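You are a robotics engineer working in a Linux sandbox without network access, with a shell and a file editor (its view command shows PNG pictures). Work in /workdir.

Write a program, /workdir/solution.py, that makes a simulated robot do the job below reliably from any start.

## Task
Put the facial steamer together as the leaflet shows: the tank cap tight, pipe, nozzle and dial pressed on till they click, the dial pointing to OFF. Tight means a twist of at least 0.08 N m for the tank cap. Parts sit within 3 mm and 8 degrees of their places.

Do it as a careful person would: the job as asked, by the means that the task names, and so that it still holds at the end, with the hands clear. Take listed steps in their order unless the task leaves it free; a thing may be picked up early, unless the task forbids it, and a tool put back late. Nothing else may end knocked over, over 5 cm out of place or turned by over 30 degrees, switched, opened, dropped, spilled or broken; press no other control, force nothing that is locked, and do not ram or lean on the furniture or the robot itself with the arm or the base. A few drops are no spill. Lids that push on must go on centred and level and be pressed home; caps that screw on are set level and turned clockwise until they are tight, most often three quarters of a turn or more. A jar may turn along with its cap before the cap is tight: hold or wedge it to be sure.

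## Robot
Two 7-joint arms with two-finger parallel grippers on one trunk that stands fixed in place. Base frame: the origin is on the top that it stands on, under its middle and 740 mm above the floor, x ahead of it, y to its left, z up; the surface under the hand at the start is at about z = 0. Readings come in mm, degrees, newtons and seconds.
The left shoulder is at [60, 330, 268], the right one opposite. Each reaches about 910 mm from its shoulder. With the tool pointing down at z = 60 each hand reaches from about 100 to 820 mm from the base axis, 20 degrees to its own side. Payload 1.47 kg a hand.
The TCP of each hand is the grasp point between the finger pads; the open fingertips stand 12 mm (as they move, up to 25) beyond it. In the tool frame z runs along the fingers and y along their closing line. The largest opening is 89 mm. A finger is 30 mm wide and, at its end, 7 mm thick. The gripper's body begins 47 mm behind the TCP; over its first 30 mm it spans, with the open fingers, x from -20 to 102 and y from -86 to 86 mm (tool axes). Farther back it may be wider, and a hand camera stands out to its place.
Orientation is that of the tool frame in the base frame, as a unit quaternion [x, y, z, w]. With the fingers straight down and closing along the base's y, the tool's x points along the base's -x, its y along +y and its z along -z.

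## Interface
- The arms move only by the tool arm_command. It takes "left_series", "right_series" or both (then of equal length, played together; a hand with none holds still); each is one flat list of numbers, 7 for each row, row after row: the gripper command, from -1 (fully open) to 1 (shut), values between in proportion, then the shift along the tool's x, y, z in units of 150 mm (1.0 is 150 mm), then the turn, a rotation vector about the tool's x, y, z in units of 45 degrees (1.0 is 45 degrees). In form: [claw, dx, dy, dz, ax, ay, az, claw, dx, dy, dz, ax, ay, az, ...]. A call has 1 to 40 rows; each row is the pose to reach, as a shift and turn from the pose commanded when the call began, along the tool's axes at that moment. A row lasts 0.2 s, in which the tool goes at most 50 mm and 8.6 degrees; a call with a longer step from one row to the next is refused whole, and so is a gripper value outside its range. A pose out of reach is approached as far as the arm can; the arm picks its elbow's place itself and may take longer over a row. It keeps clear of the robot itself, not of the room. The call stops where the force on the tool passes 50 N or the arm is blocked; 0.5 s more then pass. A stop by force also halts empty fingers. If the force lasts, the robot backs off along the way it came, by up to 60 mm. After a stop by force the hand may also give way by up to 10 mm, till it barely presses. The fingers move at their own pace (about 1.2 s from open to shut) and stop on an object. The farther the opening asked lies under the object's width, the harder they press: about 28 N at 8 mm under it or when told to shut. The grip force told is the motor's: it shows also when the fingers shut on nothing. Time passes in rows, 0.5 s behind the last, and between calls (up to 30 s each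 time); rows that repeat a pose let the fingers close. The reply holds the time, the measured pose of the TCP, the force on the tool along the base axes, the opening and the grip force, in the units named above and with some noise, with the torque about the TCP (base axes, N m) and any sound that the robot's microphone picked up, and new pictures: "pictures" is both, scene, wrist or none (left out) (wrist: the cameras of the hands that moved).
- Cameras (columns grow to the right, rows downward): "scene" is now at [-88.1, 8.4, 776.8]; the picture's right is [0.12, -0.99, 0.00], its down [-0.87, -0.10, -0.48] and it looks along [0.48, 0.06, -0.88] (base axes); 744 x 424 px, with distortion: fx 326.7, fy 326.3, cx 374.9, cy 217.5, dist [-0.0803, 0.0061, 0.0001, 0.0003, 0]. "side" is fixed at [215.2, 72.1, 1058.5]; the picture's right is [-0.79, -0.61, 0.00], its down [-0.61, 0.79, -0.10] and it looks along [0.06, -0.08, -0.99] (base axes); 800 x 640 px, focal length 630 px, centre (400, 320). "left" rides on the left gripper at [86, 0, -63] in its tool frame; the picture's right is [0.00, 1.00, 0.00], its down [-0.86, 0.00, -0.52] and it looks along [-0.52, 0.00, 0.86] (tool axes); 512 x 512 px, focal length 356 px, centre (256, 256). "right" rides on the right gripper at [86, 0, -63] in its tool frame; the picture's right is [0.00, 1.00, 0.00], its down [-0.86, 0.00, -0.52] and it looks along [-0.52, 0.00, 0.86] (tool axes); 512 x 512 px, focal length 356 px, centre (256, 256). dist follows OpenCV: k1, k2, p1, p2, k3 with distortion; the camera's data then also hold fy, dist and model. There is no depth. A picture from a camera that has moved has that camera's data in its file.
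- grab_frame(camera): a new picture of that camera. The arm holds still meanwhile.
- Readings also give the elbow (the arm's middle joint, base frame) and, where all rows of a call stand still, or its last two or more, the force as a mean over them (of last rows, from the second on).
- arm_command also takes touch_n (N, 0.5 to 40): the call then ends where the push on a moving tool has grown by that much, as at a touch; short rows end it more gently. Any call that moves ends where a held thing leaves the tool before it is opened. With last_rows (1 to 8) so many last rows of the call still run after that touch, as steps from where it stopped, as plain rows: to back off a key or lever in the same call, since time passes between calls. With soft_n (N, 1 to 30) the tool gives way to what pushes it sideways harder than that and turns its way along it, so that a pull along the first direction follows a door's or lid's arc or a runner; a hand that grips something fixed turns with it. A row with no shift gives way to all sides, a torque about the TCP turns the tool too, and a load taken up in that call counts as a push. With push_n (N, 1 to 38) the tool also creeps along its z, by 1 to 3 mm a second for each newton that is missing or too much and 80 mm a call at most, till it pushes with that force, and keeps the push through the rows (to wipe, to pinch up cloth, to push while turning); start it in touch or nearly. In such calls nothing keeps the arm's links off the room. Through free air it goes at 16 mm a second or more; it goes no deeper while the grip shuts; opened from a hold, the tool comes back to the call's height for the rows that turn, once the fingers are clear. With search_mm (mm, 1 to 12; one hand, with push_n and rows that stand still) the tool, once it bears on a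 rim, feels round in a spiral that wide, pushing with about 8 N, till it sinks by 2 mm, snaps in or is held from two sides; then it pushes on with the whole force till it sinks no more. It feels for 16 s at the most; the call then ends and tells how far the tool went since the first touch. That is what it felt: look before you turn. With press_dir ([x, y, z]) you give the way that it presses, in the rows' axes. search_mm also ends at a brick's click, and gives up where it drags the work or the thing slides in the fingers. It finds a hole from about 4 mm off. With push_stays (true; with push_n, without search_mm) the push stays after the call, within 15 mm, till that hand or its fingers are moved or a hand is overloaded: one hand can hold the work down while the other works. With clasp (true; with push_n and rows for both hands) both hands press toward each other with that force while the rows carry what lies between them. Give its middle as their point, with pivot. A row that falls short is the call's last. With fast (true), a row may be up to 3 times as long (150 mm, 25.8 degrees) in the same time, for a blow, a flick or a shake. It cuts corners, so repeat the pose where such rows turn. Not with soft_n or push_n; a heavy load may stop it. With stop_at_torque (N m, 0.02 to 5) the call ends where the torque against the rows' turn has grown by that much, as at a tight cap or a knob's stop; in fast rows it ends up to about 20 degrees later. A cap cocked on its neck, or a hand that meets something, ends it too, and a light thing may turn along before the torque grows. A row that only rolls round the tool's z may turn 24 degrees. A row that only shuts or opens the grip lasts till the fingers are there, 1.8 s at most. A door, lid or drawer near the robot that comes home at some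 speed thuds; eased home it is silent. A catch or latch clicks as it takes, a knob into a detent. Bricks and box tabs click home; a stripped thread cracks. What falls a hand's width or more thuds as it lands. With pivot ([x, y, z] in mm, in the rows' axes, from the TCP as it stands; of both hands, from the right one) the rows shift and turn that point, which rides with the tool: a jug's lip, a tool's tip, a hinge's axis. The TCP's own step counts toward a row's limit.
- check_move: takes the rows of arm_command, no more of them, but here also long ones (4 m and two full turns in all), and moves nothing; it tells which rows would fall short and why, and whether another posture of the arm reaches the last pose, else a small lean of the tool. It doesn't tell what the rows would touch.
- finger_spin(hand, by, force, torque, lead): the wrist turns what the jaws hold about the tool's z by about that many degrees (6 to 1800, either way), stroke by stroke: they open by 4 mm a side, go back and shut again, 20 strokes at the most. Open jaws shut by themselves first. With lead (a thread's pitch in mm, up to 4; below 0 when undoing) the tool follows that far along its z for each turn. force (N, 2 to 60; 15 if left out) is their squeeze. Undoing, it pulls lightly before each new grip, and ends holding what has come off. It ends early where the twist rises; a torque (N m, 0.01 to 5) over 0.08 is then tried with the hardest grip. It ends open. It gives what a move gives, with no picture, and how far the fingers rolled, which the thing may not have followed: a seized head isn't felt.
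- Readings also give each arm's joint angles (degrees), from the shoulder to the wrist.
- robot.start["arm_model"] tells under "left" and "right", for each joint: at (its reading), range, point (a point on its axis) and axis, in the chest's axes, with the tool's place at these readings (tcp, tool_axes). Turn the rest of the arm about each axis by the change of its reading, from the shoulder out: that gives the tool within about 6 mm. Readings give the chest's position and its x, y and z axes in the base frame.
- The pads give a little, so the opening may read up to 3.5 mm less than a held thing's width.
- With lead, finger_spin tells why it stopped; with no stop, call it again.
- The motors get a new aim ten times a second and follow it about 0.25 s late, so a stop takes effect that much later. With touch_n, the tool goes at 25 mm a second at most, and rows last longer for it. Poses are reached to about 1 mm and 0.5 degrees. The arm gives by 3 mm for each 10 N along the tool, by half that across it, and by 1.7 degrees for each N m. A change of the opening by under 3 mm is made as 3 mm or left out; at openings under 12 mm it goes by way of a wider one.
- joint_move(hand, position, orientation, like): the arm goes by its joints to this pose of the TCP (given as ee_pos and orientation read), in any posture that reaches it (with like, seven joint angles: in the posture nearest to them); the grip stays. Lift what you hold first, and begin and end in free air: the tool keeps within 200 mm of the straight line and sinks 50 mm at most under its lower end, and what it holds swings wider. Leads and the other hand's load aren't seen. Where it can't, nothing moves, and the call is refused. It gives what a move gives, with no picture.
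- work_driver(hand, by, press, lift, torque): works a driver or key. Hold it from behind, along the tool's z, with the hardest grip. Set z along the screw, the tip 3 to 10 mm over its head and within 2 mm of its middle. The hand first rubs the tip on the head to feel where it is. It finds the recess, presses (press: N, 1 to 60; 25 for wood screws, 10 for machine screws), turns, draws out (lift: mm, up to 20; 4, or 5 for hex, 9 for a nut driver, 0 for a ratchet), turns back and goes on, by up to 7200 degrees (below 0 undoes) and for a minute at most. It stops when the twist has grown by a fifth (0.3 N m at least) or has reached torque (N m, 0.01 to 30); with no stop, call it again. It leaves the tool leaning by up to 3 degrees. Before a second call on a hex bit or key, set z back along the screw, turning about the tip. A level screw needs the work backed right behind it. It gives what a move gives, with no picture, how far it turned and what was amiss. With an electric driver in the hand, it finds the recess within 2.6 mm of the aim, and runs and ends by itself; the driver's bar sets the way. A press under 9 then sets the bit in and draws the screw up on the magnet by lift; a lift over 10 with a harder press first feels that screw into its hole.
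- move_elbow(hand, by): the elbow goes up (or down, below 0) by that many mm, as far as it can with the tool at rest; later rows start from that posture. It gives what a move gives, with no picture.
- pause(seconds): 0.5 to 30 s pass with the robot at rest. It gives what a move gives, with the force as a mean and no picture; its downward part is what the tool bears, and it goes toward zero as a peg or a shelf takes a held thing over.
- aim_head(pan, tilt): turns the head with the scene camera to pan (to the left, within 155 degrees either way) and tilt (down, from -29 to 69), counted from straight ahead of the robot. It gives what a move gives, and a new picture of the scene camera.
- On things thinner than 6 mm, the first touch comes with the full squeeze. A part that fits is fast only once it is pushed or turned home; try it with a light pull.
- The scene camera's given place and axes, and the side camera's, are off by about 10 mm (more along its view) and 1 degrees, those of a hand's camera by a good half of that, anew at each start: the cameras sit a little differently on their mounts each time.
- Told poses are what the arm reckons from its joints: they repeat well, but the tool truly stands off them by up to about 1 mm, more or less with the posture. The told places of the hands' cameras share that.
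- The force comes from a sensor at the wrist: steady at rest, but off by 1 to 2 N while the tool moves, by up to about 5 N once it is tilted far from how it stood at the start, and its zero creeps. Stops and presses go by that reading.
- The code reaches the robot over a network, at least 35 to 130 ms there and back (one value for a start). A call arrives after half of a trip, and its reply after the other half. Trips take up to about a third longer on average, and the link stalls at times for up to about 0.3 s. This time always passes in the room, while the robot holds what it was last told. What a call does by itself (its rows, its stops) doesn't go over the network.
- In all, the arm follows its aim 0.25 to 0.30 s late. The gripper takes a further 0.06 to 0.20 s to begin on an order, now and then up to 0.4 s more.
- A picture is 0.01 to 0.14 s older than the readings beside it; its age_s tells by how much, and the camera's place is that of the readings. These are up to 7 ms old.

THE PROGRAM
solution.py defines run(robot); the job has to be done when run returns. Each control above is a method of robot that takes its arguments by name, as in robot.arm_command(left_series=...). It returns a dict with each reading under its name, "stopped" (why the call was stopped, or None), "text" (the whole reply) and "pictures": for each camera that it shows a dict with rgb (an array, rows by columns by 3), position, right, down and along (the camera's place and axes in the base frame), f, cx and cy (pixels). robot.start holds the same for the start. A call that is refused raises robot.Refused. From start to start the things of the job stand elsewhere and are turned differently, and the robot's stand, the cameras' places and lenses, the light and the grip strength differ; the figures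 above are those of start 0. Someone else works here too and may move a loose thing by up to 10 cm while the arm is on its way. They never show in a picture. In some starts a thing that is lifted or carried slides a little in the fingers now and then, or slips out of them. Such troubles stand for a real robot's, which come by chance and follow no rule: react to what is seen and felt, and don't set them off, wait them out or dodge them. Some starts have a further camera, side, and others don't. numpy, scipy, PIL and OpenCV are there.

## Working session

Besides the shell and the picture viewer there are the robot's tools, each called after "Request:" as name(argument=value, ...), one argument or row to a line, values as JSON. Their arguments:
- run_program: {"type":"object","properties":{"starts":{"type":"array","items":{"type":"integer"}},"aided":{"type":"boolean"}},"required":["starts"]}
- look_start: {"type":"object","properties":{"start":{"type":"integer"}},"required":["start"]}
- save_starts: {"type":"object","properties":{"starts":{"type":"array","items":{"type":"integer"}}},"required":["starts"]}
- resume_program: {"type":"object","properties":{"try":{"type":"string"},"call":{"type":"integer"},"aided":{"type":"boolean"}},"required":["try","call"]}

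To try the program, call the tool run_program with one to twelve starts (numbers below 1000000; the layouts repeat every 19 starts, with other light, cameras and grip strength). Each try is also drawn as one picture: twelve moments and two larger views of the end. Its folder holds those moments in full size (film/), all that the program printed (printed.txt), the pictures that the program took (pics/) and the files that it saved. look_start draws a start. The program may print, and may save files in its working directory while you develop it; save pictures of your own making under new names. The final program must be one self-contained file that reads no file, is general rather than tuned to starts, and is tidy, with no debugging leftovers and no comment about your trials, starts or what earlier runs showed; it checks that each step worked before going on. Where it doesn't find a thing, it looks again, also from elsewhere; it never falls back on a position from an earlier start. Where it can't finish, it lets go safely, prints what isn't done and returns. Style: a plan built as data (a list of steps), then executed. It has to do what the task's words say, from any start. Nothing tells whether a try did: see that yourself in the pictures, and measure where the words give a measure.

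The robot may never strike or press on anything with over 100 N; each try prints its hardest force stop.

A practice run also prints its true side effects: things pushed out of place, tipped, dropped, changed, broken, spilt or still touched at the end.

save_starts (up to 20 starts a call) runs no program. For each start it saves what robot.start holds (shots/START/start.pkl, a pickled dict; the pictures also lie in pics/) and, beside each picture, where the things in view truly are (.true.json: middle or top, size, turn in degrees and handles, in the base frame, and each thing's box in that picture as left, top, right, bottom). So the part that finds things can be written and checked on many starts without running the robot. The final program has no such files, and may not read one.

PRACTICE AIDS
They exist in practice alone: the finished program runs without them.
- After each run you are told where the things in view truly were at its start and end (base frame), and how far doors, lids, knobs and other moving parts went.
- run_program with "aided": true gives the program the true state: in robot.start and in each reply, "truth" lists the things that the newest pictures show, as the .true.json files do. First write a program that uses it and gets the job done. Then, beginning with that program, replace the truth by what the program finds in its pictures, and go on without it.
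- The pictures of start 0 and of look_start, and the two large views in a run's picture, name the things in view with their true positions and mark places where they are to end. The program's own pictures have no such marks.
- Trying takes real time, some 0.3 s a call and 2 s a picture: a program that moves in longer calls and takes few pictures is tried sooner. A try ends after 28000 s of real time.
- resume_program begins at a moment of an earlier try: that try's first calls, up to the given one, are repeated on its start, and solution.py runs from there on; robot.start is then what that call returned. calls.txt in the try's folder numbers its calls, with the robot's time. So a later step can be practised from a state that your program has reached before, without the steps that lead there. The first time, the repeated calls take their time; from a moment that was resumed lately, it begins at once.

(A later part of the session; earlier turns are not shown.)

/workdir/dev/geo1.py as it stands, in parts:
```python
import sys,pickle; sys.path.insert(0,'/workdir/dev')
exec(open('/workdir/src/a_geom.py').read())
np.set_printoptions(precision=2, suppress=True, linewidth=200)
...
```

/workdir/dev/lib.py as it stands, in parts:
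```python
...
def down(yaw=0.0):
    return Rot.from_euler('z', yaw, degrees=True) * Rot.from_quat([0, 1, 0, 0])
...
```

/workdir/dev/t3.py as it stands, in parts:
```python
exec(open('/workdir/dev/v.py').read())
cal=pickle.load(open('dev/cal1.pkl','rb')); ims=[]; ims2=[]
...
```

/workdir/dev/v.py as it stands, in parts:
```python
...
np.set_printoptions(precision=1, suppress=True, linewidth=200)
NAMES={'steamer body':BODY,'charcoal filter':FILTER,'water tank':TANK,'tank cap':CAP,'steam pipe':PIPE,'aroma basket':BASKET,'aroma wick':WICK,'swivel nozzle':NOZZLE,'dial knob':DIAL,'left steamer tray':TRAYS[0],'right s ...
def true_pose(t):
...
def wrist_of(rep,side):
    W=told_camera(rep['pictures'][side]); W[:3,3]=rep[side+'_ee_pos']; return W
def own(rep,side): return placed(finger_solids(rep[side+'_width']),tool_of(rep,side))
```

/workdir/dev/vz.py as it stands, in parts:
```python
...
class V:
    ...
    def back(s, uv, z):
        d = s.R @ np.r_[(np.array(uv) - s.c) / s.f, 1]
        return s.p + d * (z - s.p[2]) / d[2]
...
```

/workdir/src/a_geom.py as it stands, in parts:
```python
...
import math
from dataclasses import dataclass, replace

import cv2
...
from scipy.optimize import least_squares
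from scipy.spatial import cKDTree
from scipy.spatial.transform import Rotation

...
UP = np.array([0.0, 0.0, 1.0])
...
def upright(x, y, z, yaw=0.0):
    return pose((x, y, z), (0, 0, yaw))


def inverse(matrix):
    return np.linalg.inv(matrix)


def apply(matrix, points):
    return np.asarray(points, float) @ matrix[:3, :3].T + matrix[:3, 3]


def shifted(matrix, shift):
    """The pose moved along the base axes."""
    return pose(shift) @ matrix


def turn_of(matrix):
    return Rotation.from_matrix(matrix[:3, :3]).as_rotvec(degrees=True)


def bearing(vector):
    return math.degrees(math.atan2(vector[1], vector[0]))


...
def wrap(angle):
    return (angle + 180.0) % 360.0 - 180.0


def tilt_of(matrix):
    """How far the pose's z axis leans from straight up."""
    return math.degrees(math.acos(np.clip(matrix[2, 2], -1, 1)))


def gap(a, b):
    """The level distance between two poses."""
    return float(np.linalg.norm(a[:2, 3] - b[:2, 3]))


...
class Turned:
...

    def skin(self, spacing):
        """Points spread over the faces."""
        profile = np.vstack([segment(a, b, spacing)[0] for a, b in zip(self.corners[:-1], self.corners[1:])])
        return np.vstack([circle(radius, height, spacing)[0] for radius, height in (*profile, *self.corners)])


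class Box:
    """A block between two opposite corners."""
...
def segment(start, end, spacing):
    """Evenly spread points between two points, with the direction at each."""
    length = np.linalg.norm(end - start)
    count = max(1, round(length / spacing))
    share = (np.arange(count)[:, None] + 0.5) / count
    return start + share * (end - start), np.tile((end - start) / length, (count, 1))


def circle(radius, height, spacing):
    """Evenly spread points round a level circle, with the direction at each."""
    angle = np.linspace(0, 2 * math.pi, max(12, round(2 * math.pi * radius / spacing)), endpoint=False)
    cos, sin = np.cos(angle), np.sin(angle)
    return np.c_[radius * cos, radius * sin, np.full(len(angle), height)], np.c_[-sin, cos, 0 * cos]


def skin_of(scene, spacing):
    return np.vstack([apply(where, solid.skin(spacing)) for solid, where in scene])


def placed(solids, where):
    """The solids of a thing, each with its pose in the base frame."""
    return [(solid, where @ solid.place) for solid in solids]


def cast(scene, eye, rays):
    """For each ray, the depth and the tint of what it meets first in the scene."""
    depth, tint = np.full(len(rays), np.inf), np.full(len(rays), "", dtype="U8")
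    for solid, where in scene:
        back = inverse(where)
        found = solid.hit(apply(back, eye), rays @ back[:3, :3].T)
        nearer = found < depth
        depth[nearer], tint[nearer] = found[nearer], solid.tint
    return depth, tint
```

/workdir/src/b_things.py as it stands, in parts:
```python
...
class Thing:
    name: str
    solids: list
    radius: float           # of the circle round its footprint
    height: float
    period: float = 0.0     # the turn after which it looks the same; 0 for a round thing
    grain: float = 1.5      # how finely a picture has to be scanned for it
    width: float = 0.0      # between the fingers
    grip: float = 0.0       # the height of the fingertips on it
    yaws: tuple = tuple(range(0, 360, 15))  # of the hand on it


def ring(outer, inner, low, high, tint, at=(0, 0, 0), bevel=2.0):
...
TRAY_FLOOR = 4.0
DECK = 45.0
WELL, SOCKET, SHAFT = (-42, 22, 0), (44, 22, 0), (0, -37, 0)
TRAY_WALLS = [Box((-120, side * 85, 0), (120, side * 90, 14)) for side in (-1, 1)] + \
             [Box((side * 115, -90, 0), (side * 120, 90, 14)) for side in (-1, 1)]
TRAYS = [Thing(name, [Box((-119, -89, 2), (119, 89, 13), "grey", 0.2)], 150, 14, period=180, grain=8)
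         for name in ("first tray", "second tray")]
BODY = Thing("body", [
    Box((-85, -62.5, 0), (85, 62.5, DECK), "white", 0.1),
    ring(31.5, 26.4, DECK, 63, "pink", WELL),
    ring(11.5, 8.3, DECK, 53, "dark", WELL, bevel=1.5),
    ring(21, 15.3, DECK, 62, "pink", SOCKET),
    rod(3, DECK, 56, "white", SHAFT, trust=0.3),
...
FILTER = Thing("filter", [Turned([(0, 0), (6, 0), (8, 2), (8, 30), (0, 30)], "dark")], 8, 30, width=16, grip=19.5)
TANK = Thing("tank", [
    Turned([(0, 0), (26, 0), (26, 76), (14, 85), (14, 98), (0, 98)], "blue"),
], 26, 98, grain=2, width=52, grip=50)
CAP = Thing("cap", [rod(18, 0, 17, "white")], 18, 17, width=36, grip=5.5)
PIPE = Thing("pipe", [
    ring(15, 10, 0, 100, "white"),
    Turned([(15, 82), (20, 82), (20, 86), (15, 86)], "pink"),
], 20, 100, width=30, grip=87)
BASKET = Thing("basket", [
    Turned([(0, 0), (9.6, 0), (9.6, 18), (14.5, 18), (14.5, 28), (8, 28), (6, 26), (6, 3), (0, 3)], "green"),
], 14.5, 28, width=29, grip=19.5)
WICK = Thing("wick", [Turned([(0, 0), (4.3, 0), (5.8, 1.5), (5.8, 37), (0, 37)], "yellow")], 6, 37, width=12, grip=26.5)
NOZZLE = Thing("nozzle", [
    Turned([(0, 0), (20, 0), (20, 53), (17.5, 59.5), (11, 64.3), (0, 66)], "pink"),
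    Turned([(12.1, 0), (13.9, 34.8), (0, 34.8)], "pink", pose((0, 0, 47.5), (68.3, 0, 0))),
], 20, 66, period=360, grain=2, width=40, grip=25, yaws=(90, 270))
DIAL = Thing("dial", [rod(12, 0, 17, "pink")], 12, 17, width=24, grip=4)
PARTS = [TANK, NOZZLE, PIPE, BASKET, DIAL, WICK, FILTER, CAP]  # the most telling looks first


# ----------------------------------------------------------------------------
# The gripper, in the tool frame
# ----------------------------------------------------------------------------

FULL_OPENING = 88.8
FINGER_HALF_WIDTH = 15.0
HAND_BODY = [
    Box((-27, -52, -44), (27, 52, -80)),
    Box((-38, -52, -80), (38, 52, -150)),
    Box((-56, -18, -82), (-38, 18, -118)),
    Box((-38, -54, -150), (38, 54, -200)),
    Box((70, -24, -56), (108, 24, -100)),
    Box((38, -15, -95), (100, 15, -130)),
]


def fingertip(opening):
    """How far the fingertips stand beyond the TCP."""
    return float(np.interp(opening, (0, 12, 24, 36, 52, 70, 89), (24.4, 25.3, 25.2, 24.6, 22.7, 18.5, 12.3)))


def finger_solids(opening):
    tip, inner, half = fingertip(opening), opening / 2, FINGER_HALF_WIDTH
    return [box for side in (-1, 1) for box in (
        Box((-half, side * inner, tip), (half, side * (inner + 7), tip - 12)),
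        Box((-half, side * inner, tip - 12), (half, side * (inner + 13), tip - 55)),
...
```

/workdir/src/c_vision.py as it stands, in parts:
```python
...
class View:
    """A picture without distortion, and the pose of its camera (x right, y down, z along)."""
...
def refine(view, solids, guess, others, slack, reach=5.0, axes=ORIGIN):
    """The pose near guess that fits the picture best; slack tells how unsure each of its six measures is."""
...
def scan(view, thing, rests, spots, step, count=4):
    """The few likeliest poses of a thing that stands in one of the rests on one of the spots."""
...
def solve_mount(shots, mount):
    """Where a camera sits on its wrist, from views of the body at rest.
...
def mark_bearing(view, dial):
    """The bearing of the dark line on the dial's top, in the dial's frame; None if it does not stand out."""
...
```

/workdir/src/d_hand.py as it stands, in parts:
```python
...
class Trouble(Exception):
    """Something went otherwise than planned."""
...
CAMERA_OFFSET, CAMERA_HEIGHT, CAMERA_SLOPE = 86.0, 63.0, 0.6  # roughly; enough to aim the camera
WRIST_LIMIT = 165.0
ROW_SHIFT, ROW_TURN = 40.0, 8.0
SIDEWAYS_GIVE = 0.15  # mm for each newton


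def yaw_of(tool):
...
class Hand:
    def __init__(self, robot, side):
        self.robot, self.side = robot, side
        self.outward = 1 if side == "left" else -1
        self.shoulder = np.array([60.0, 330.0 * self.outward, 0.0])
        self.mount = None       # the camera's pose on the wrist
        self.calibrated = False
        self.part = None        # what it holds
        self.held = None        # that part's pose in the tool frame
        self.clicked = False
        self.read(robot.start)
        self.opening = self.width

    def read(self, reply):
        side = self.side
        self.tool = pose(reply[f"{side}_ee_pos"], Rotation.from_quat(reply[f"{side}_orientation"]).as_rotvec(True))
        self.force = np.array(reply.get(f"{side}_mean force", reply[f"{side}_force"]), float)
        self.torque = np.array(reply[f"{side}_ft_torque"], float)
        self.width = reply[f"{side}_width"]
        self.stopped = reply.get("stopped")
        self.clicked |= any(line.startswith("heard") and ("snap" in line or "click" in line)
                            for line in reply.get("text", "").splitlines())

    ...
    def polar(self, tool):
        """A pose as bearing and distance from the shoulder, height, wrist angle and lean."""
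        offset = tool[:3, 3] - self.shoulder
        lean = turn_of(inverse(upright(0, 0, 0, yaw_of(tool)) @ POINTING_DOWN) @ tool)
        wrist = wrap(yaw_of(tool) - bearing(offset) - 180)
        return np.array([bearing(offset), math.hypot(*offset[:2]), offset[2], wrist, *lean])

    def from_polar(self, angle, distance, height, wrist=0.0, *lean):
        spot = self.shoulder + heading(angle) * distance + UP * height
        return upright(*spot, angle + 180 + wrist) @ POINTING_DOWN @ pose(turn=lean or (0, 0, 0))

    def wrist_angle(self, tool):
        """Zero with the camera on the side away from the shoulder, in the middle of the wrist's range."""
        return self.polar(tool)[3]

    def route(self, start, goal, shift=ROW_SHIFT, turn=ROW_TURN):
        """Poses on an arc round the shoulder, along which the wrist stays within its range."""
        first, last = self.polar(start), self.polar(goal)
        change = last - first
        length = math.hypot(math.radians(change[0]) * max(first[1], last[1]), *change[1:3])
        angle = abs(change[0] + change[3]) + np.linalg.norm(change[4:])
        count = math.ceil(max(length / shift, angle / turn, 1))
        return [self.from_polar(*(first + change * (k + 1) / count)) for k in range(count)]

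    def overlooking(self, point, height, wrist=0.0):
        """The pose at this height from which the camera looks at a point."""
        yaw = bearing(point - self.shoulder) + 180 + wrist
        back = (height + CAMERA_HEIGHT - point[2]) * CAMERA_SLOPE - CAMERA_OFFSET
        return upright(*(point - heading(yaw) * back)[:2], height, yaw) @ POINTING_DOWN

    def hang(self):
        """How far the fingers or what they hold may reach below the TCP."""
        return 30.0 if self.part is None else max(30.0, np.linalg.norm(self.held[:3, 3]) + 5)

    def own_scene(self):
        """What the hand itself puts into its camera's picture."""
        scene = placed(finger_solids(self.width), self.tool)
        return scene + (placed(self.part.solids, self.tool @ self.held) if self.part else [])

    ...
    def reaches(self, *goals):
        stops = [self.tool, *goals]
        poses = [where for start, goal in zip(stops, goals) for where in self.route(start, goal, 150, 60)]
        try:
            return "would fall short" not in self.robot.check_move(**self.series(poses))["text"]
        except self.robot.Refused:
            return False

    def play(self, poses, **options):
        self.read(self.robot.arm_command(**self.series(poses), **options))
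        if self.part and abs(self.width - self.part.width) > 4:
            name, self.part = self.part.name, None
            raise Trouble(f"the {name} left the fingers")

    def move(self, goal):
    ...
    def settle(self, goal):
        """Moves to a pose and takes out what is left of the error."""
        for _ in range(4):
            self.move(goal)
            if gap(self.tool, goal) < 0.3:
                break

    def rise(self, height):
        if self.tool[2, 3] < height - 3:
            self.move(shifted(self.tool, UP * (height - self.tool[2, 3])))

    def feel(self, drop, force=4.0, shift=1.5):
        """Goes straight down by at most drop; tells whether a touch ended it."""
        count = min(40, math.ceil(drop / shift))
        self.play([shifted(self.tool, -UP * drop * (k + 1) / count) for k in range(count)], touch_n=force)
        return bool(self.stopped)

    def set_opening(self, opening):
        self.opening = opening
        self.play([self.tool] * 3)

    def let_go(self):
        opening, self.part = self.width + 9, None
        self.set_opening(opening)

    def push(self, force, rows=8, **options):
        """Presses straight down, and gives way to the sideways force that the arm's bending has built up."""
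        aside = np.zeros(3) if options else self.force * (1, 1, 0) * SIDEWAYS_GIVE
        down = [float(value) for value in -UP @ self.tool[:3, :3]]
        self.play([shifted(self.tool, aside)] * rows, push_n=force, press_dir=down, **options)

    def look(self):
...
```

```bash
cd /workdir && python - <<'E'
import re
p='src/a_geom.py'; s=open(p).read()
s=s.replace("from dataclasses import dataclass, replace\n","from dataclasses import dataclass\n").replace("from scipy.spatial import cKDTree\n","")
s=s.replace('''
    def skin(self, spacing):
        """Points spread over the faces."""
        profile = np.vstack([segment(a, b, spacing)[0] for a, b in zip(self.corners[:-1], self.corners[1:])])
        return np.vstack([circle(radius, height, spacing)[0] for radius, height in (*profile, *self.corners)])
''','')
s=s.replace('''def skin_of(scene, spacing):
    return np.vstack([apply(where, solid.skin(spacing)) for solid, where in scene])


''','')
s=s.replace('''def cast(scene''','''def fixed(solids, where):
    """Copies of solids that are fixed to another thing at this pose."""
    copies = [copy.copy(solid) for solid in solids]
    for solid in copies:
        solid.place = where @ solid.place
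    return copies


def cast(scene''')
s+='''

class Relief:
    """The heights of a scene round a point, to tell how much room a hand has on its way down."""
    CELL, CELLS, MARGINS, SKY = 2.0, 171, 6, 1e5

    def __init__(self, scene, centre):
        self.corner = centre[:2] - self.CELL * (self.CELLS // 2)
        ground = self.corner + self.CELL * np.indices((self.CELLS, self.CELLS)).reshape(2, -1).T
        rays = np.c_[(ground - centre[:2]) / self.SKY, -np.ones(len(ground))]
        depth = cast(scene, np.r_[centre[:2], self.SKY], rays)[0]
        heights = np.maximum(self.SKY - depth, 0).reshape(self.CELLS, -1).astype(np.float32)
        self.widened = [cv2.dilate(heights, cv2.getStructuringElement(cv2.MORPH_ELLIPSE, (2 * k + 3,) * 2))
                        for k in range(self.MARGINS)]

    def room(self, points):
        """How far the points could stray sideways and still be above everything."""
        cells = np.clip(np.round((points[:, :2] - self.corner) / self.CELL), 0, self.CELLS - 1).astype(int)
        return self.CELL * sum((points[:, 2] > heights[tuple(cells.T)] + 1).all() for heights in self.widened)
'''
open(p,'w').write(s)

p='src/b_things.py'; s=open(p).read()
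s=s.replace('''PARTS = [TANK, NOZZLE, PIPE, BASKET, DIAL, WICK, FILTER, CAP]  # the most telling looks first
''','''PARTS = [TANK, NOZZLE, PIPE, BASKET, DIAL, WICK, FILTER, CAP]  # the most telling looks first


@dataclass(frozen=True)
class Seat:
    """Where a part belongs on the body."""
    spot: tuple
    foot: float             # the height of its underside when it is home
    mouth: float            # the height at which it begins to enter
    push: float = 14.0      # what the grip on it can pass on without slipping
    clicks: bool = False
    aimed: bool = False     # whether it has to point the way that the body does

    def pose(self, foot=None):
        return upright(*self.spot[:2], self.foot if foot is None else foot)


SEATS = {
    FILTER: Seat(WELL, 45, 53),
    TANK: Seat(WELL, 45, 63, push=8),
    CAP: Seat(WELL, 130, 143, push=8),
    PIPE: Seat(SOCKET, 45, 62, clicks=True),
    BASKET: Seat(SOCKET, 127, 145, push=8),
    WICK: Seat(SOCKET, 130, 155, push=8),
    NOZZLE: Seat(SOCKET, 131, 145, clicks=True, aimed=True),
    DIAL: Seat(SHAFT, 45, 56, push=10, clicks=True, aimed=True),
}
''')
s=s.replace('''    yaws: tuple = tuple(range(0, 360, 15))  # of the hand on it
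''','''    yaws: tuple = tuple(range(0, 360, 15))  # of the hand on it
    hollow: float = 0.0     # the opening with which the fingertips press on its top
''')
s=s.replace("], 20, 100, width=30, grip=87)","], 20, 100, width=30, grip=87, hollow=14)")
s+='''

def hand_skin(opening):
    return np.vstack([box.skin(4.0) for box in HAND_BODY + finger_solids(opening)])


def gripping(part, yaw, lean):
    """The tool's pose on a part that it holds, in the part's frame."""
    height = part.grip + FINGER_HALF_WIDTH * abs(math.sin(math.radians(lean)))
    return upright(0, 0, height, yaw) @ pose(turn=(0, 180 + lean, 0)) @ pose((0, 0, -fingertip(part.width)))


def pressing(part, yaw, lean):
    """The tool's pose, in the part's frame, with the lowest edge of its fingertips on the middle of the part's top."""
    edge = (FINGER_HALF_WIDTH * np.sign(lean), 0, -fingertip(part.hollow))
    return upright(0, 0, part.height, yaw) @ pose(turn=(0, 180 + lean, 0)) @ pose(edge)
'''
open(p,'w').write(s)

p='src/d_hand.py'; s=open(p).read()
s=s.replace('''        self.width = reply[f"{side}_width"]
''','''        self.width = reply[f"{side}_width"]
        self.last_joint = reply[f"{side}_joint angles"][-1] * self.outward
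''')
s=s.replace('''        first, last = self.polar(start), self.polar(goal)
        change = last - first
''','''        first = self.polar(start)
        if start is self.tool:
            first[3] = self.last_joint + wrap(first[3] - self.last_joint)
        change = self.polar(goal) - first
        if abs(wrap(change[3])) < 10:
            change[3] = wrap(change[3])
''')
s=s.replace('''        """Goes straight down by at most drop; tells whether a touch ended it."""
        count = min(40, math.ceil(drop / shift))''','''        """Goes straight down by at most drop, or up if that is below 0; tells whether a touch ended it."""
        count = int(np.clip(math.ceil(abs(drop) / shift), 1, 40))''')
s=s.replace('''        opening, self.part = self.width + 9, None
        self.set_opening(opening)''','''        self.part = None
        self.set_opening(min(self.width + FINGER_ROOM, FULL_OPENING))''')
s=s.replace('''SIDEWAYS_GIVE = 0.15  # mm for each newton
''','''SIDEWAYS_GIVE = 0.15  # mm for each newton
FINGER_ROOM = 13.0    # how much wider than a part the fingers open
''')
s=s.replace('''        self.tool = pose(reply[f"{side}_ee_pos"], Rotation.from_quat(reply[f"{side}_orientation"]).as_rotvec(True))
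''','''        turn = Rotation.from_quat(reply[f"{side}_orientation"]).as_rotvec(degrees=True)
        self.tool = pose(reply[f"{side}_ee_pos"], turn)
''')
open(p,'w').write(s)
E
cat > src/e_bench.py <<'E'


# ----------------------------------------------------------------------------
# The bench: what is known of the things on it, and how that is kept true
# ----------------------------------------------------------------------------

LOOKOUT = 330.0     # a height of the TCP that clears everything in the room
PARK = (22.0, 255.0)  # bearing and distance from the shoulder
ASTRAY = 125.0      # how far from its last place a thing is looked for first
SURE, LIKELY = 0.62, 0.5  # the support that finds a thing, and that which confirms it
SHOWN = 0.55


def rests(thing, step, yaw=0.0, sweep=None):
    """Upright poses that stand for all of a thing's yaws, or for those within sweep of yaw."""
    span = thing.period if sweep is None else 2 * sweep
    count = max(1, math.ceil(span / math.degrees(1.5 * step / min(1.2 * thing.radius, 110))))
    return [upright(0, 0, 0, yaw + span * ((k + 0.5) / count - 0.5)) for k in range(count)]


def patch(centre, reach, step):
    """A grid of spots on the table round a point."""
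    side = np.arange(-reach, reach + 0.1, step)
    offsets = np.stack(np.meshgrid(side, side, 0.0), axis=-1).reshape(-1, 3)
    return offsets[np.linalg.norm(offsets, axis=1) <= reach] + (*centre[:2], 0)


def best(sightings, least):
    """The sighting with the most support, if that is enough."""
    sightings = [s for s in sightings if s.shown >= SHOWN and s.support >= least]
    return max(sightings, key=lambda s: s.support, default=None)


class Bench:
    def __init__(self, robot):
        self.robot = robot
        self.hands = [Hand(robot, side) for side in ("left", "right")]
        self.hand = self.hands[0]   # the one at work; the other is parked
        self.body = None
        self.trays = []
        self.loose = {}             # part: its pose in the base frame
        self.mounted = {}           # part: its pose in the body's frame

    # What stands where

    def assembly(self, *without):
        """The solids of the body and of what is mounted on it."""
        return BODY.solids + [solid for part, where in self.mounted.items() if part not in without
                              for solid in fixed(part.solids, where)]

    def scene(self, *without):
        scene = [item for tray in self.trays for item in placed(TRAY_WALLS, tray)]
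        scene += [item for part, where in self.loose.items() if part not in without
                  for item in placed(part.solids, where)]
        return scene + placed(self.assembly(*without), self.body)

    def stack(self, part):
        """The mounted parts that share a part's axis."""
        return [other for other in self.mounted if SEATS[other].spot == SEATS[part].spot and other is not part]

    def top(self, parts):
        return max((self.mounted[part][2, 3] + part.height for part in parts), default=0.0)

    def grounded(self, spots):
        """The spots, each at the height of what is under it."""
        for tray in self.trays:
            spots[(np.abs(apply(inverse(tray), spots)[:, :2]) < (118, 88)).all(axis=1), 2] = TRAY_FLOOR
        spots[(np.abs(apply(inverse(self.body), spots)[:, :2]) < (85, 62)).all(axis=1), 2] = DECK
        return spots

    # Getting about

    def park(self, hand):
        hand.rise(LOOKOUT)
        spot = hand.from_polar(PARK[0] * hand.outward, PARK[1], LOOKOUT)
        if gap(hand.tool, spot) > 10:
            hand.move(spot)

    def use(self, hand):
        if hand is not self.hand:
            self.park(self.hand)
            self.hand = hand
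        return hand

    def nearest_hands(self, *points):
        """The hands that can see truly, the one with the shortest way to all points first."""
        hands = [self.hand] if self.hand.part else [hand for hand in self.hands if hand.calibrated]
        return sorted(hands, key=lambda hand: sum(np.linalg.norm((p - hand.shoulder)[:2]) ** 4 for p in points))

    def above(self, goal):
        """The pose over goal at which the hand and its load clear all parts."""
        tallest = max(TRAY_FLOOR + PIPE.height, self.top(self.mounted) + 8)
        return shifted(goal, UP * max(tallest + 20 + self.hand.hang() - goal[2, 3], 0))

    def fly(self, goal):
        """Up, across, and no farther down than is clear of all parts."""
        hand, goal = self.hand, self.above(goal)
        hand.rise(goal[2, 3] if goal[2, 3] > 290 else self.above(hand.tool)[2, 3])
        hand.move(goal)

    def overlook(self, point, height, wrist=0.0):
        """A view of a point by the nearest hand that gets there; None if neither does."""
        for hand in self.nearest_hands(point):
            goal = self.use(hand).overlooking(point, height, wrist)
            if hand.reaches(self.above(hand.tool), self.above(goal)):
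                self.fly(goal)
                return hand.look()
        return None

    # Seeing the body

    def scan_body(self, view, guess, reach, sweep, lifts=(0,), slack=(8, 8, 1, 0, 0, 5)):
        """The body within reach and sweep of a guess, lifted by one of the lifts where the camera is not yet true."""
        solids, hidden = self.assembly(), self.hand.own_scene()
        thing = Thing("assembly", solids, 60, BODY.height)
        turns = [shifted(rest, UP * lift) for rest in rests(thing, 3, bearing(guess[:, 0]), sweep) for lift in lifts]
        guesses = scan(view, thing, turns, patch(guess[:3, 3], reach, 3), 3, 3)
        return best([refine(view, solids, where, hidden, slack, 6) for where in guesses], SURE)

    def see_body(self, view):
        """Brings the body's pose up to date; tells whether it stands where it stood."""
        level = shifted(self.body, -UP * self.body[2, 3])
        found = best([refine(view, self.assembly(), level, self.hand.own_scene(), (2, 2, 0.2, 0, 0, 2), 6)], LIKELY)
        found = found or self.scan_body(view, level, 20, 10)
        for height, wrist in ((230, 0), (LOOKOUT, 0), (LOOKOUT, 70), (LOOKOUT, -70)):
            if found is None:
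                self.hand.rise(height)
                view, level = self.overlook(self.body[:3, 3], height, wrist), None
                found = view and self.scan_body(view, self.body, ASTRAY + 20, 60)
        if found is None:
            raise Trouble("the body is not to be seen")
        stayed = level is not None and gap(found.pose, self.body) < 4
        self.body = found.pose
        return stayed

    # Seeing the loose things

    def scan_tray(self, view, centre):
        guesses = scan(view, TRAY, rests(TRAY, 8), patch(centre, 200, 8), 8, 3)
        found = best([refine(view, TRAY.solids, where, self.hand.own_scene(), (20, 20, 0, 0, 0, 10), 6)
                      for where in guesses if gap(where, self.body) > 120], LIKELY)
        if found:
            self.trays = [tray for tray in self.trays if gap(tray, found.pose) > 150] + [found.pose]
        return found and found.pose

    def fit_part(self, view, part, guess):
        slack = (5, 5, 0, 0, 0, 20 if part.period else 0)
        return refine(view, part.solids, guess, self.scene(part) + self.hand.own_scene(), slack, 4)

    def scan_part(self, view, part, centre, reach):
        spots = self.grounded(patch(centre, reach, part.grain))
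        return [self.fit_part(view, part, guess)
                for guess in scan(view, part, rests(part, part.grain), spots, part.grain, 3)]

    def note(self, view, part, found):
        where = found.pose
        if part is DIAL:
            where = upright(*where[:3, 3], bearing(self.loose.get(DIAL, where)[:, 0]))
            mark = mark_bearing(view, where)
            where = where if mark is None else where @ upright(0, 0, 0, mark - 180)
        self.loose[part] = where

    def track(self, view, part):
        """Brings a loose part's pose up to date; tells whether the view shows it."""
        last = self.loose[part]
        there = self.fit_part(view, part, last)
        if there.shown < SHOWN:
            return False
        found = best([there], SURE) or best([there] + self.scan_part(view, part, last[:3, 3], 12), LIKELY)
        found = found or best(self.scan_part(view, part, last[:3, 3], ASTRAY), SURE)
        if found:
            self.note(view, part, found)
        return found is not None

    def track_round(self, view, part):
        """Tracks a part and its neighbours; tells whether the view shows the part."""
        near = [other for other in PARTS if other in self.loose and gap(self.loose[other], self.loose[part]) < 200]
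        return part in [other for other in near if self.track(view, other)]

    def missing(self):
        return [part for part in PARTS if part not in (*self.loose, *self.mounted, self.hand.part)]

    def search(self, points):
        """Looks round each of the points, from several sides, until no part is missing."""
        for wrist in (0, 70, -70):
            for point in points:
                view = self.overlook(point, LOOKOUT, wrist) if self.missing() else None
                tray = view and self.scan_tray(view, point)
                if tray is not None:
                    point = tray[:3, 3]
                    view = self.overlook(point, 220, wrist)
                for part in self.missing() if view else ():
                    found = best(self.scan_part(view, part, point, 140 if wrist == 0 else 220), SURE)
                    if found:
                        self.note(view, part, found)
        if self.missing():
            raise Trouble("not to be seen: the " + ", the ".join(part.name for part in self.missing()))

    def tray_places(self):
        """Where trays are known or likely to stand: on either side of the body."""
        beside = [self.body[:3, 3] * (1, 1, 0) + (0, side * 290, 0) for side in (-1, 1)]
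        return [min([tray[:3, 3] for tray in self.trays if np.linalg.norm(tray[:3, 3] - point) < 200] or [point],
                    key=np.linalg.norm) for point in beside]
E
python - <<'E'
p='/workdir/src/b_things.py'; s=open(p).read()
s=s.replace('''TRAYS = [Thing(name, [Box((-119, -89, 2), (119, 89, 13), "grey", 0.2)], 150, 14, period=180, grain=8)
         for name in ("first tray", "second tray")]''','''TRAY = Thing("tray", [Box((-119, -89, 2), (119, 89, 13), "grey", 0.2)], 150, 14, period=180)''')
open(p,'w').write(s)
p='/workdir/dev/v.py'; s=open(p).read()
s=s.replace("TRAYS[0]","TRAY").replace("TRAYS[1]","TRAY").replace("[a-c]_","[a-z]_")
open(p,'w').write(s)
E
cat > src/f_work.py <<'E'


# ----------------------------------------------------------------------------
# Getting ready
# ----------------------------------------------------------------------------

HEAD_AIMS = ((0, 63), (-30, 63), (30, 63), (0, 45))
WORK_AREA = (280, -60)
CALIBRATION_VIEWS = (  # the TCP's height, the wrist's angle, and how far to the side of the body the camera looks
    (175, -80, 35), (175, 80, -35), (130, 0, 45), (130, 0, -45))
UNTRUE_LIFTS, UNTRUE_SLACK = (-12, 0, 12), (10, 10, 10, 1, 1, 5)


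def park_both(bench, _=None):
    for hand in bench.hands:
        hand.rise(LOOKOUT)
    for hand in bench.hands:
        bench.park(hand)


def body_guesses(bench):
    """Poses at which the head camera makes out the body, the likeliest of each picture first."""
    for pan, tilt in HEAD_AIMS:
        park_both(bench)
        view = View(bench.robot.aim_head(pan=pan, tilt=tilt)["pictures"]["scene"])
        spots = patch(WORK_AREA, 420, 5)
        spots = spots[np.abs(spots[:, 0] - WORK_AREA[0]) < 200]
        sightings = [refine(view, BODY.solids, guess, [], (20, 20, 10, 0, 0, 10), 4)
                     for guess in scan(view, BODY, rests(BODY, 9), spots, 5, 3)]
        yield from (s.pose for s in sorted(sightings, key=lambda s: -s.support) if s.support > LIKELY)


def shot_of_body(bench, goal, reach, sweep):
    """One of the shots that solve_mount takes; None if the hand does not get there or does not see the body."""
    hand = bench.hand
    if not hand.reaches(goal):
        return None
    hand.move(goal)
    view = hand.look()
    found = bench.scan_body(view, shifted(bench.body, -UP * bench.body[2, 3]), reach, sweep, UNTRUE_LIFTS, UNTRUE_SLACK)
    if found is None:
        return None
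    bench.body = upright(*found.pose[:2, 3], 0, bearing(found.pose[:, 0]))
    return view, hand.wrist, hand.own_scene(), found.pose


def calibrate(bench, hand):
    """Finds how a hand's camera sits on its wrist, from views of the body all round."""
    bench.use(hand)
    for _ in range(3):
        hand.rise(LOOKOUT)
        shots = [shot_of_body(bench, hand.overlooking(bench.body[:3, 3] + UP * DECK, LOOKOUT), ASTRAY + 20, 45)]
        for height, wrist, aside in CALIBRATION_VIEWS if shots[0] else ():
            goal = hand.overlooking(bench.body[:3, 3] + UP * DECK, height, wrist) @ pose((0, aside, 0))
            shots.append(shot_of_body(bench, goal, 30, 8))
        shots = [shot for shot in shots if shot]
        if not shots:
            return
        if len(shots) >= 4:
            mount, body, support = solve_mount(shots, hand.mount)
            if support > SURE:
                hand.mount, hand.calibrated, bench.body = mount, True, body
                return


def find_body(bench, _):
    """Finds the body, and sets the camera of each hand that is near enough to work on it."""
    for guess in body_guesses(bench):
        bench.body = guess
        for hand in bench.hands:
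            if np.linalg.norm(guess[:2, 3] - hand.shoulder[:2]) < 500 and not hand.calibrated:
                calibrate(bench, hand)
        if any(hand.calibrated for hand in bench.hands):
            return
    raise Trouble("the body is not to be seen")


def find_parts(bench, _):
    bench.search(bench.tray_places())


# ----------------------------------------------------------------------------
# Choosing how the hand comes at a place
# ----------------------------------------------------------------------------

LEANS = (0, -8, 8, -15, 15, -22, 22)
SIGHT_LINE = segment(np.array([CAMERA_OFFSET, 0, -CAMERA_HEIGHT]), np.array([40.0, 0, -15]), 4)[0]


class Approach:
    """Rates poses of the hand at one place, among the things round it."""

    def __init__(self, bench, centre, opening, without, wrist=0.0):
        self.bench, self.hand, self.wrist = bench, bench.hand, wrist
        self.relief = Relief(bench.scene(*without), centre)
        self.skin = hand_skin(opening)
        self.reached = {}

    def cost(self, tool):
        wrist = self.hand.wrist_angle(tool)
        room = self.relief.room(apply(tool, self.skin)) if abs(wrist) <= WRIST_LIMIT else 0
        if room == 0:
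            return math.inf
        blind = self.relief.room(apply(tool, SIGHT_LINE)) < 10
        lean = 180 - tilt_of(tool)
        return 60 / room + 4 * blind + 0.25 * lean + ((wrist - self.wrist) / 80) ** 2

    def in_reach(self, tool):
        key = tuple(np.round(tool, 2).ravel())
        if key not in self.reached:
            self.reached[key] = self.hand.reaches(self.bench.above(self.hand.tool), self.bench.above(tool), tool)
        return self.reached[key]

    def cheapest(self, tools, tries=25):
        """The pose with the least cost that the arm reaches, and that cost."""
        for cost, tool in sorted(((self.cost(tool), tool) for tool in tools), key=lambda item: item[0])[:tries]:
            if cost < math.inf and self.in_reach(tool):
                return tool, cost
        return None, math.inf


def seat_approach(bench, part):
    wrist = STROKE if part is CAP else 0.0
    centre = apply(bench.body, SEATS[part].spot)
    return Approach(bench, centre, part.width + FINGER_ROOM, [part] + bench.stack(part), wrist)


def seated(bench, part, grip):
    """The tool's poses with which a part in this grip is home."""
    spins = (0,) if SEATS[part].aimed else range(0, 360, 15)
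    return [bench.body @ SEATS[part].pose() @ upright(0, 0, 0, spin) @ grip for spin in spins]


def choose_grip(bench, part):
    """The tool's pose on a loose part with which a hand can both take it and set it on its seat."""
    where, seat = bench.loose[part], apply(bench.body, SEATS[part].spot)
    for hand in bench.nearest_hands(where[:3, 3], seat, seat):
        bench.use(hand)
        taking, setting = Approach(bench, where[:3, 3], part.width + FINGER_ROOM, [part]), seat_approach(bench, part)
        options = []
        for lean in LEANS:
            grips = [gripping(part, yaw, lean) for yaw in part.yaws]
            to_set = [min(map(setting.cost, seated(bench, part, grip))) for grip in grips[:None if SEATS[part].aimed else 1]]
            options += zip(np.add([taking.cost(where @ grip) for grip in grips], to_set), grips)
        for cost, grip in sorted(options, key=lambda option: option[0])[:40]:
            if cost < math.inf and taking.in_reach(where @ grip):
                if setting.cheapest(seated(bench, part, grip))[0] is not None:
                    return grip
    raise Trouble(f"no hand can take the {part.name} to its seat")


# ----------------------------------------------------------------------------
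# Taking a part and setting it on
# ----------------------------------------------------------------------------

SQUEEZE = 10.0  # how much narrower than a part the fingers are told to shut


def alike(a, b, shift, turn):
    return gap(a, b) < shift and np.linalg.norm(turn_of(inverse(a) @ b)) < turn


def come_over(bench, part):
    """Brings the open hand close over a loose part; returns the grip to take, or None if things have moved."""
    if part not in bench.loose:
        bench.search(bench.tray_places() + [bench.body[:3, 3]])
    known = dict(bench.loose)
    grip = choose_grip(bench, part)
    hand = bench.hand
    hand.opening = part.width + FINGER_ROOM
    bench.fly(known[part] @ grip)
    for near in (False, True):
        if near:
            goal = shifted(bench.loose[part] @ grip, UP * (part.height - part.grip + 18))
            hand.move(goal)
        if not bench.track_round(hand.look(), part):
            del bench.loose[part]
            return None
        if not all(alike(where, bench.loose[other], 5, 12 if other is part else 360) for other, where in known.items()):
            return None
    return grip


def take(bench, part):
    if bench.hand.part is part:
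        return
    for _ in range(5):
        grip = come_over(bench, part)
        if grip is not None:
            break
    else:
        raise Trouble(f"the {part.name} does not show where it was")
    hand, goal = bench.hand, bench.loose[part] @ grip
    hand.settle(shifted(goal, UP * (part.height - part.grip + 5)))
    if hand.feel(hand.tool[2, 3] - goal[2, 3], force=6, shift=4):
        raise Trouble(f"the fingers met something beside the {part.name}")
    hand.set_opening(part.width - SQUEEZE)
    if abs(hand.width - part.width) > 3:
        raise Trouble(f"the fingers did not close on the {part.name}")
    held = inverse(hand.tool) @ bench.loose.pop(part)
    held[1, 3] = 0  # the jaws have centred it
    hand.part, hand.held, hand.clicked = part, held, False
    if hand.feel(-15, force=10, shift=5):
        raise Trouble(f"the {part.name} does not lift")


def see_held(bench, view):
    """Brings the pose of the part in the fingers up to date."""
    hand = bench.hand
    fingers = placed(finger_solids(hand.width), hand.tool)
    found = refine(view, hand.part.solids, hand.tool @ hand.held, fingers, (0.5, 0.5, 0, 0, 0, 0), 4, hand.tool)
    return found


def see_seat(bench, view, part):
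    """The pose of a part's seat, moved to where the top of what it goes on is seen."""
    seat, stack = bench.body @ SEATS[part].pose(), bench.stack(part)
    if part in (TANK, ) or not stack:
        return seat
    solids = [solid for other in stack for solid in fixed(other.solids, bench.mounted[other])]
    found = refine(view, solids, bench.body, bench.scene(*stack) + bench.hand.own_scene(), (1, 1, 0, 0, 0, 0), 3)
    return found.pose @ SEATS[part].pose() if found.support > LIKELY and gap(found.pose, bench.body) < 3 else seat


def bring(bench, part):
    """Carries the held part to just over its seat, in line with it."""
    hand, seat = bench.hand, SEATS[part]
    hover = max(seat.mouth, bench.top(bench.stack(part))) - seat.foot
    for _ in range(4):
        home, _ = seat_approach(bench, part).cheapest(seated(bench, part, inverse(hand.held)))
        if home is None:
            raise Trouble(f"the hand cannot set the {part.name} on its seat")
        spin = inverse(bench.body @ seat.pose()) @ home @ hand.held
        bench.fly(home)
        if not bench.see_body(hand.look()):
            continue
        hand.move(shifted(bench.body @ seat.pose() @ spin @ inverse(hand.held), UP * (hover + 14)))
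        view = hand.look()
        see_held(bench, view)
        if bench.see_body(view):
            hand.settle(shifted(see_seat(bench, view, part) @ spin @ inverse(hand.held), UP * (hover + 3)))
            return
    raise Trouble("the body does not stay where it is")


def foot_height(hand):
    return (hand.tool @ hand.held)[2, 3]


def insert(bench, part):
    hand, seat = bench.hand, SEATS[part]
    hand.feel(foot_height(hand) - seat.foot + 2)
    if foot_height(hand) > seat.mouth - 3.5:
        hand.push(seat.push, search_mm=4)
    else:
        hand.push(seat.push)
    if foot_height(hand) > seat.mouth - 1:
        raise Trouble(f"the {part.name} does not enter its seat")


def release(bench, part):
    """Lets go of a part on its seat, and looks whether it stands there."""
    hand, seat = bench.hand, SEATS[part]
    bench.mounted[part] = seat.pose(max(foot_height(hand), seat.foot))
    hand.let_go()
    hand.move(shifted(hand.tool, UP * (part.height - part.grip + 15)))
    view = hand.look()
    found = refine(view, part.solids, bench.body @ bench.mounted[part], bench.scene(part) + hand.own_scene(),
                   (1, 1, 0.1, 0, 0, 3 if part.period else 0), 4)
    return found


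def press_home(bench, part):
    """Feels with the fingertips how high a mounted part stands, and presses it down until it is home."""
    hand, seat = bench.hand, SEATS[part]
    home = bench.body @ seat.pose()
    proud = bench.mounted[part][2, 3] - seat.foot + 5
    tools = [shifted(home @ pressing(part, yaw, lean), UP * proud) for yaw in part.yaws for lean in LEANS]
    start, _ = Approach(bench, home[:3, 3], part.hollow, [], hand.wrist_angle(hand.tool)).cheapest(tools)
    if start is None:
        raise Trouble(f"the hand cannot press on the {part.name}")
    if not alike(start, hand.tool, 30, 10):
        bench.fly(start)
    hand.set_opening(part.hollow)
    hand.settle(start)
    level = start[2, 3] - proud
    if not hand.feel(proud + 4):
        raise Trouble(f"the {part.name} is not on its seat")
    for force in (6, 15, 25, 32, 38):
        hand.push(force)
        if hand.tool[2, 3] - level < 1.5 and (hand.clicked or not seat.clicks):
            break
    else:
        raise Trouble(f"the {part.name} does not go home")
    bench.mounted[part] = seat.pose()
    hand.move(shifted(hand.tool, UP * 20))


# ----------------------------------------------------------------------------
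# The tank's cap
# ----------------------------------------------------------------------------

STROKE = 125.0      # the wrist's angle at either end of a stroke
SCREW_PUSH = 8.0
WEDGE_MOMENT = 0.6  # N m; tips the tank against its well so that it cannot turn along
TIGHT = 0.16        # N m


def twist_clockwise(hand, angle, step=20.0):
    count = math.ceil(angle / step)
    turns = [hand.tool @ upright(0, 0, 0, angle * (k + 1) / count) for k in range(count)]
    hand.play(turns + turns[-1:] * 2, push_n=SCREW_PUSH)


def turn_stroke(bench, _=None):
    """Turns the held cap as far as the wrist goes; tells whether it went down its thread all the way."""
    hand = bench.hand
    angle, before = hand.wrist_angle(hand.tool) + STROKE, hand.tool[2, 3]
    while angle > 20 and not hand.reaches(hand.tool @ upright(0, 0, 0, angle)):
        angle -= 20
    twist_clockwise(hand, angle)
    return before - hand.tool[2, 3] > 0.6 * 3 * angle / 360


def regrip_cap(bench, wrist):
    """Takes the mounted cap anew, with the wrist turned back."""
    hand = bench.hand
    cap = bench.body @ bench.mounted[CAP]
    tools = [cap @ gripping(CAP, yaw, 0) for yaw in CAP.yaws]
    goal, _ = Approach(bench, cap[:3, 3], CAP.width + FINGER_ROOM, [CAP, TANK], wrist).cheapest(tools)
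    if goal is None:
        raise Trouble("the hand cannot take the cap")
    hand.opening = CAP.width + FINGER_ROOM
    hand.move(shifted(goal, UP * 20))
    hand.settle(goal)
    hand.set_opening(CAP.width - SQUEEZE)
    hand.part, hand.held = CAP, inverse(hand.tool) @ cap
    zero = hand.force, hand.torque
    hand.push(SCREW_PUSH, rows=5)
    return zero


def leave_cap(bench):
    hand = bench.hand
    bench.mounted[CAP] = SEATS[CAP].pose(max(foot_height(hand), SEATS[CAP].foot))
    hand.let_go()
    hand.move(shifted(hand.tool, UP * 20))


def screw_down(bench, _):
    for _ in range(6):
        regrip_cap(bench, STROKE)
        sank = turn_stroke(bench)
        leave_cap(bench)
        if not sank or bench.mounted[CAP][2, 3] < SEATS[CAP].foot + 0.3:
            return


def tighten(bench, _):
    """Wedges the tank in its well by tipping it, and turns the cap until the twist is enough."""
    hand = bench.hand
    force, torque = regrip_cap(bench, 90)
    foot = apply(bench.body, SEATS[TANK].pose()[:3, 3])
    inward = (bench.body[:3, 3] - foot) * (1, 1, 0)
    axis = np.cross(UP, inward / np.linalg.norm(inward))

    def tipped(angle):
        return pose(foot) @ pose(turn=axis * angle) @ pose(-foot) @ hand.tool

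    tip = 0
    while tip < 10 and -(hand.torque - torque + np.cross(hand.tool[:3, 3] - foot, hand.force - force) / 1000) @ axis < WEDGE_MOMENT:
        hand.play([tipped(1)] * 4, push_n=SCREW_PUSH)
        tip += 1
    twist = turned = 0
    while twist < TIGHT and turned < 170:
        angle = 15 if twist < 0.045 else 6 if twist < 0.1 else 3
        twist_clockwise(hand, angle, 5)
        twist, turned = -(hand.torque - torque) @ hand.tool[:3, 2], turned + angle
    hand.play([tipped(-tip * (k + 1) / 4) for k in range(4)])
    leave_cap(bench)
    if twist < TIGHT:
        raise Trouble("the cap is not yet tight")
    bench.mounted[CAP] = SEATS[CAP].pose()
E
cat > src/g_plan.py <<'E'


# ----------------------------------------------------------------------------
# The plan
# ----------------------------------------------------------------------------

@dataclass(frozen=True)
class Step:
    aim: str
    part: Thing
    actions: tuple


MOUNT = (take, bring, insert, release, press_home)
PLAN = [
    Step("find the body", BODY, (find_body,)),
    Step("find the parts", TRAY, (find_parts,)),
    Step("put the filter in its seat", FILTER, MOUNT),
    Step("put the tank over the filter", TANK, MOUNT),
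    Step("start the cap on the tank", CAP, (take, bring, insert, turn_stroke, release)),
    Step("screw the cap tight", CAP, (screw_down, tighten)),
    Step("click the pipe into its socket", PIPE, MOUNT),
    Step("put the basket in the pipe", BASKET, MOUNT),
    Step("put the wick in the basket", WICK, MOUNT),
    Step("click the nozzle onto the pipe", NOZZLE, MOUNT),
    Step("click the dial on, pointing to OFF", DIAL, MOUNT),
    Step("take the hands away", BODY, (park_both,)),
]


def run(robot):
    bench = Bench(robot)
    for step in PLAN:
        for action in step.actions:
            action(bench, step.part)
E
```

```text
(no output)
```

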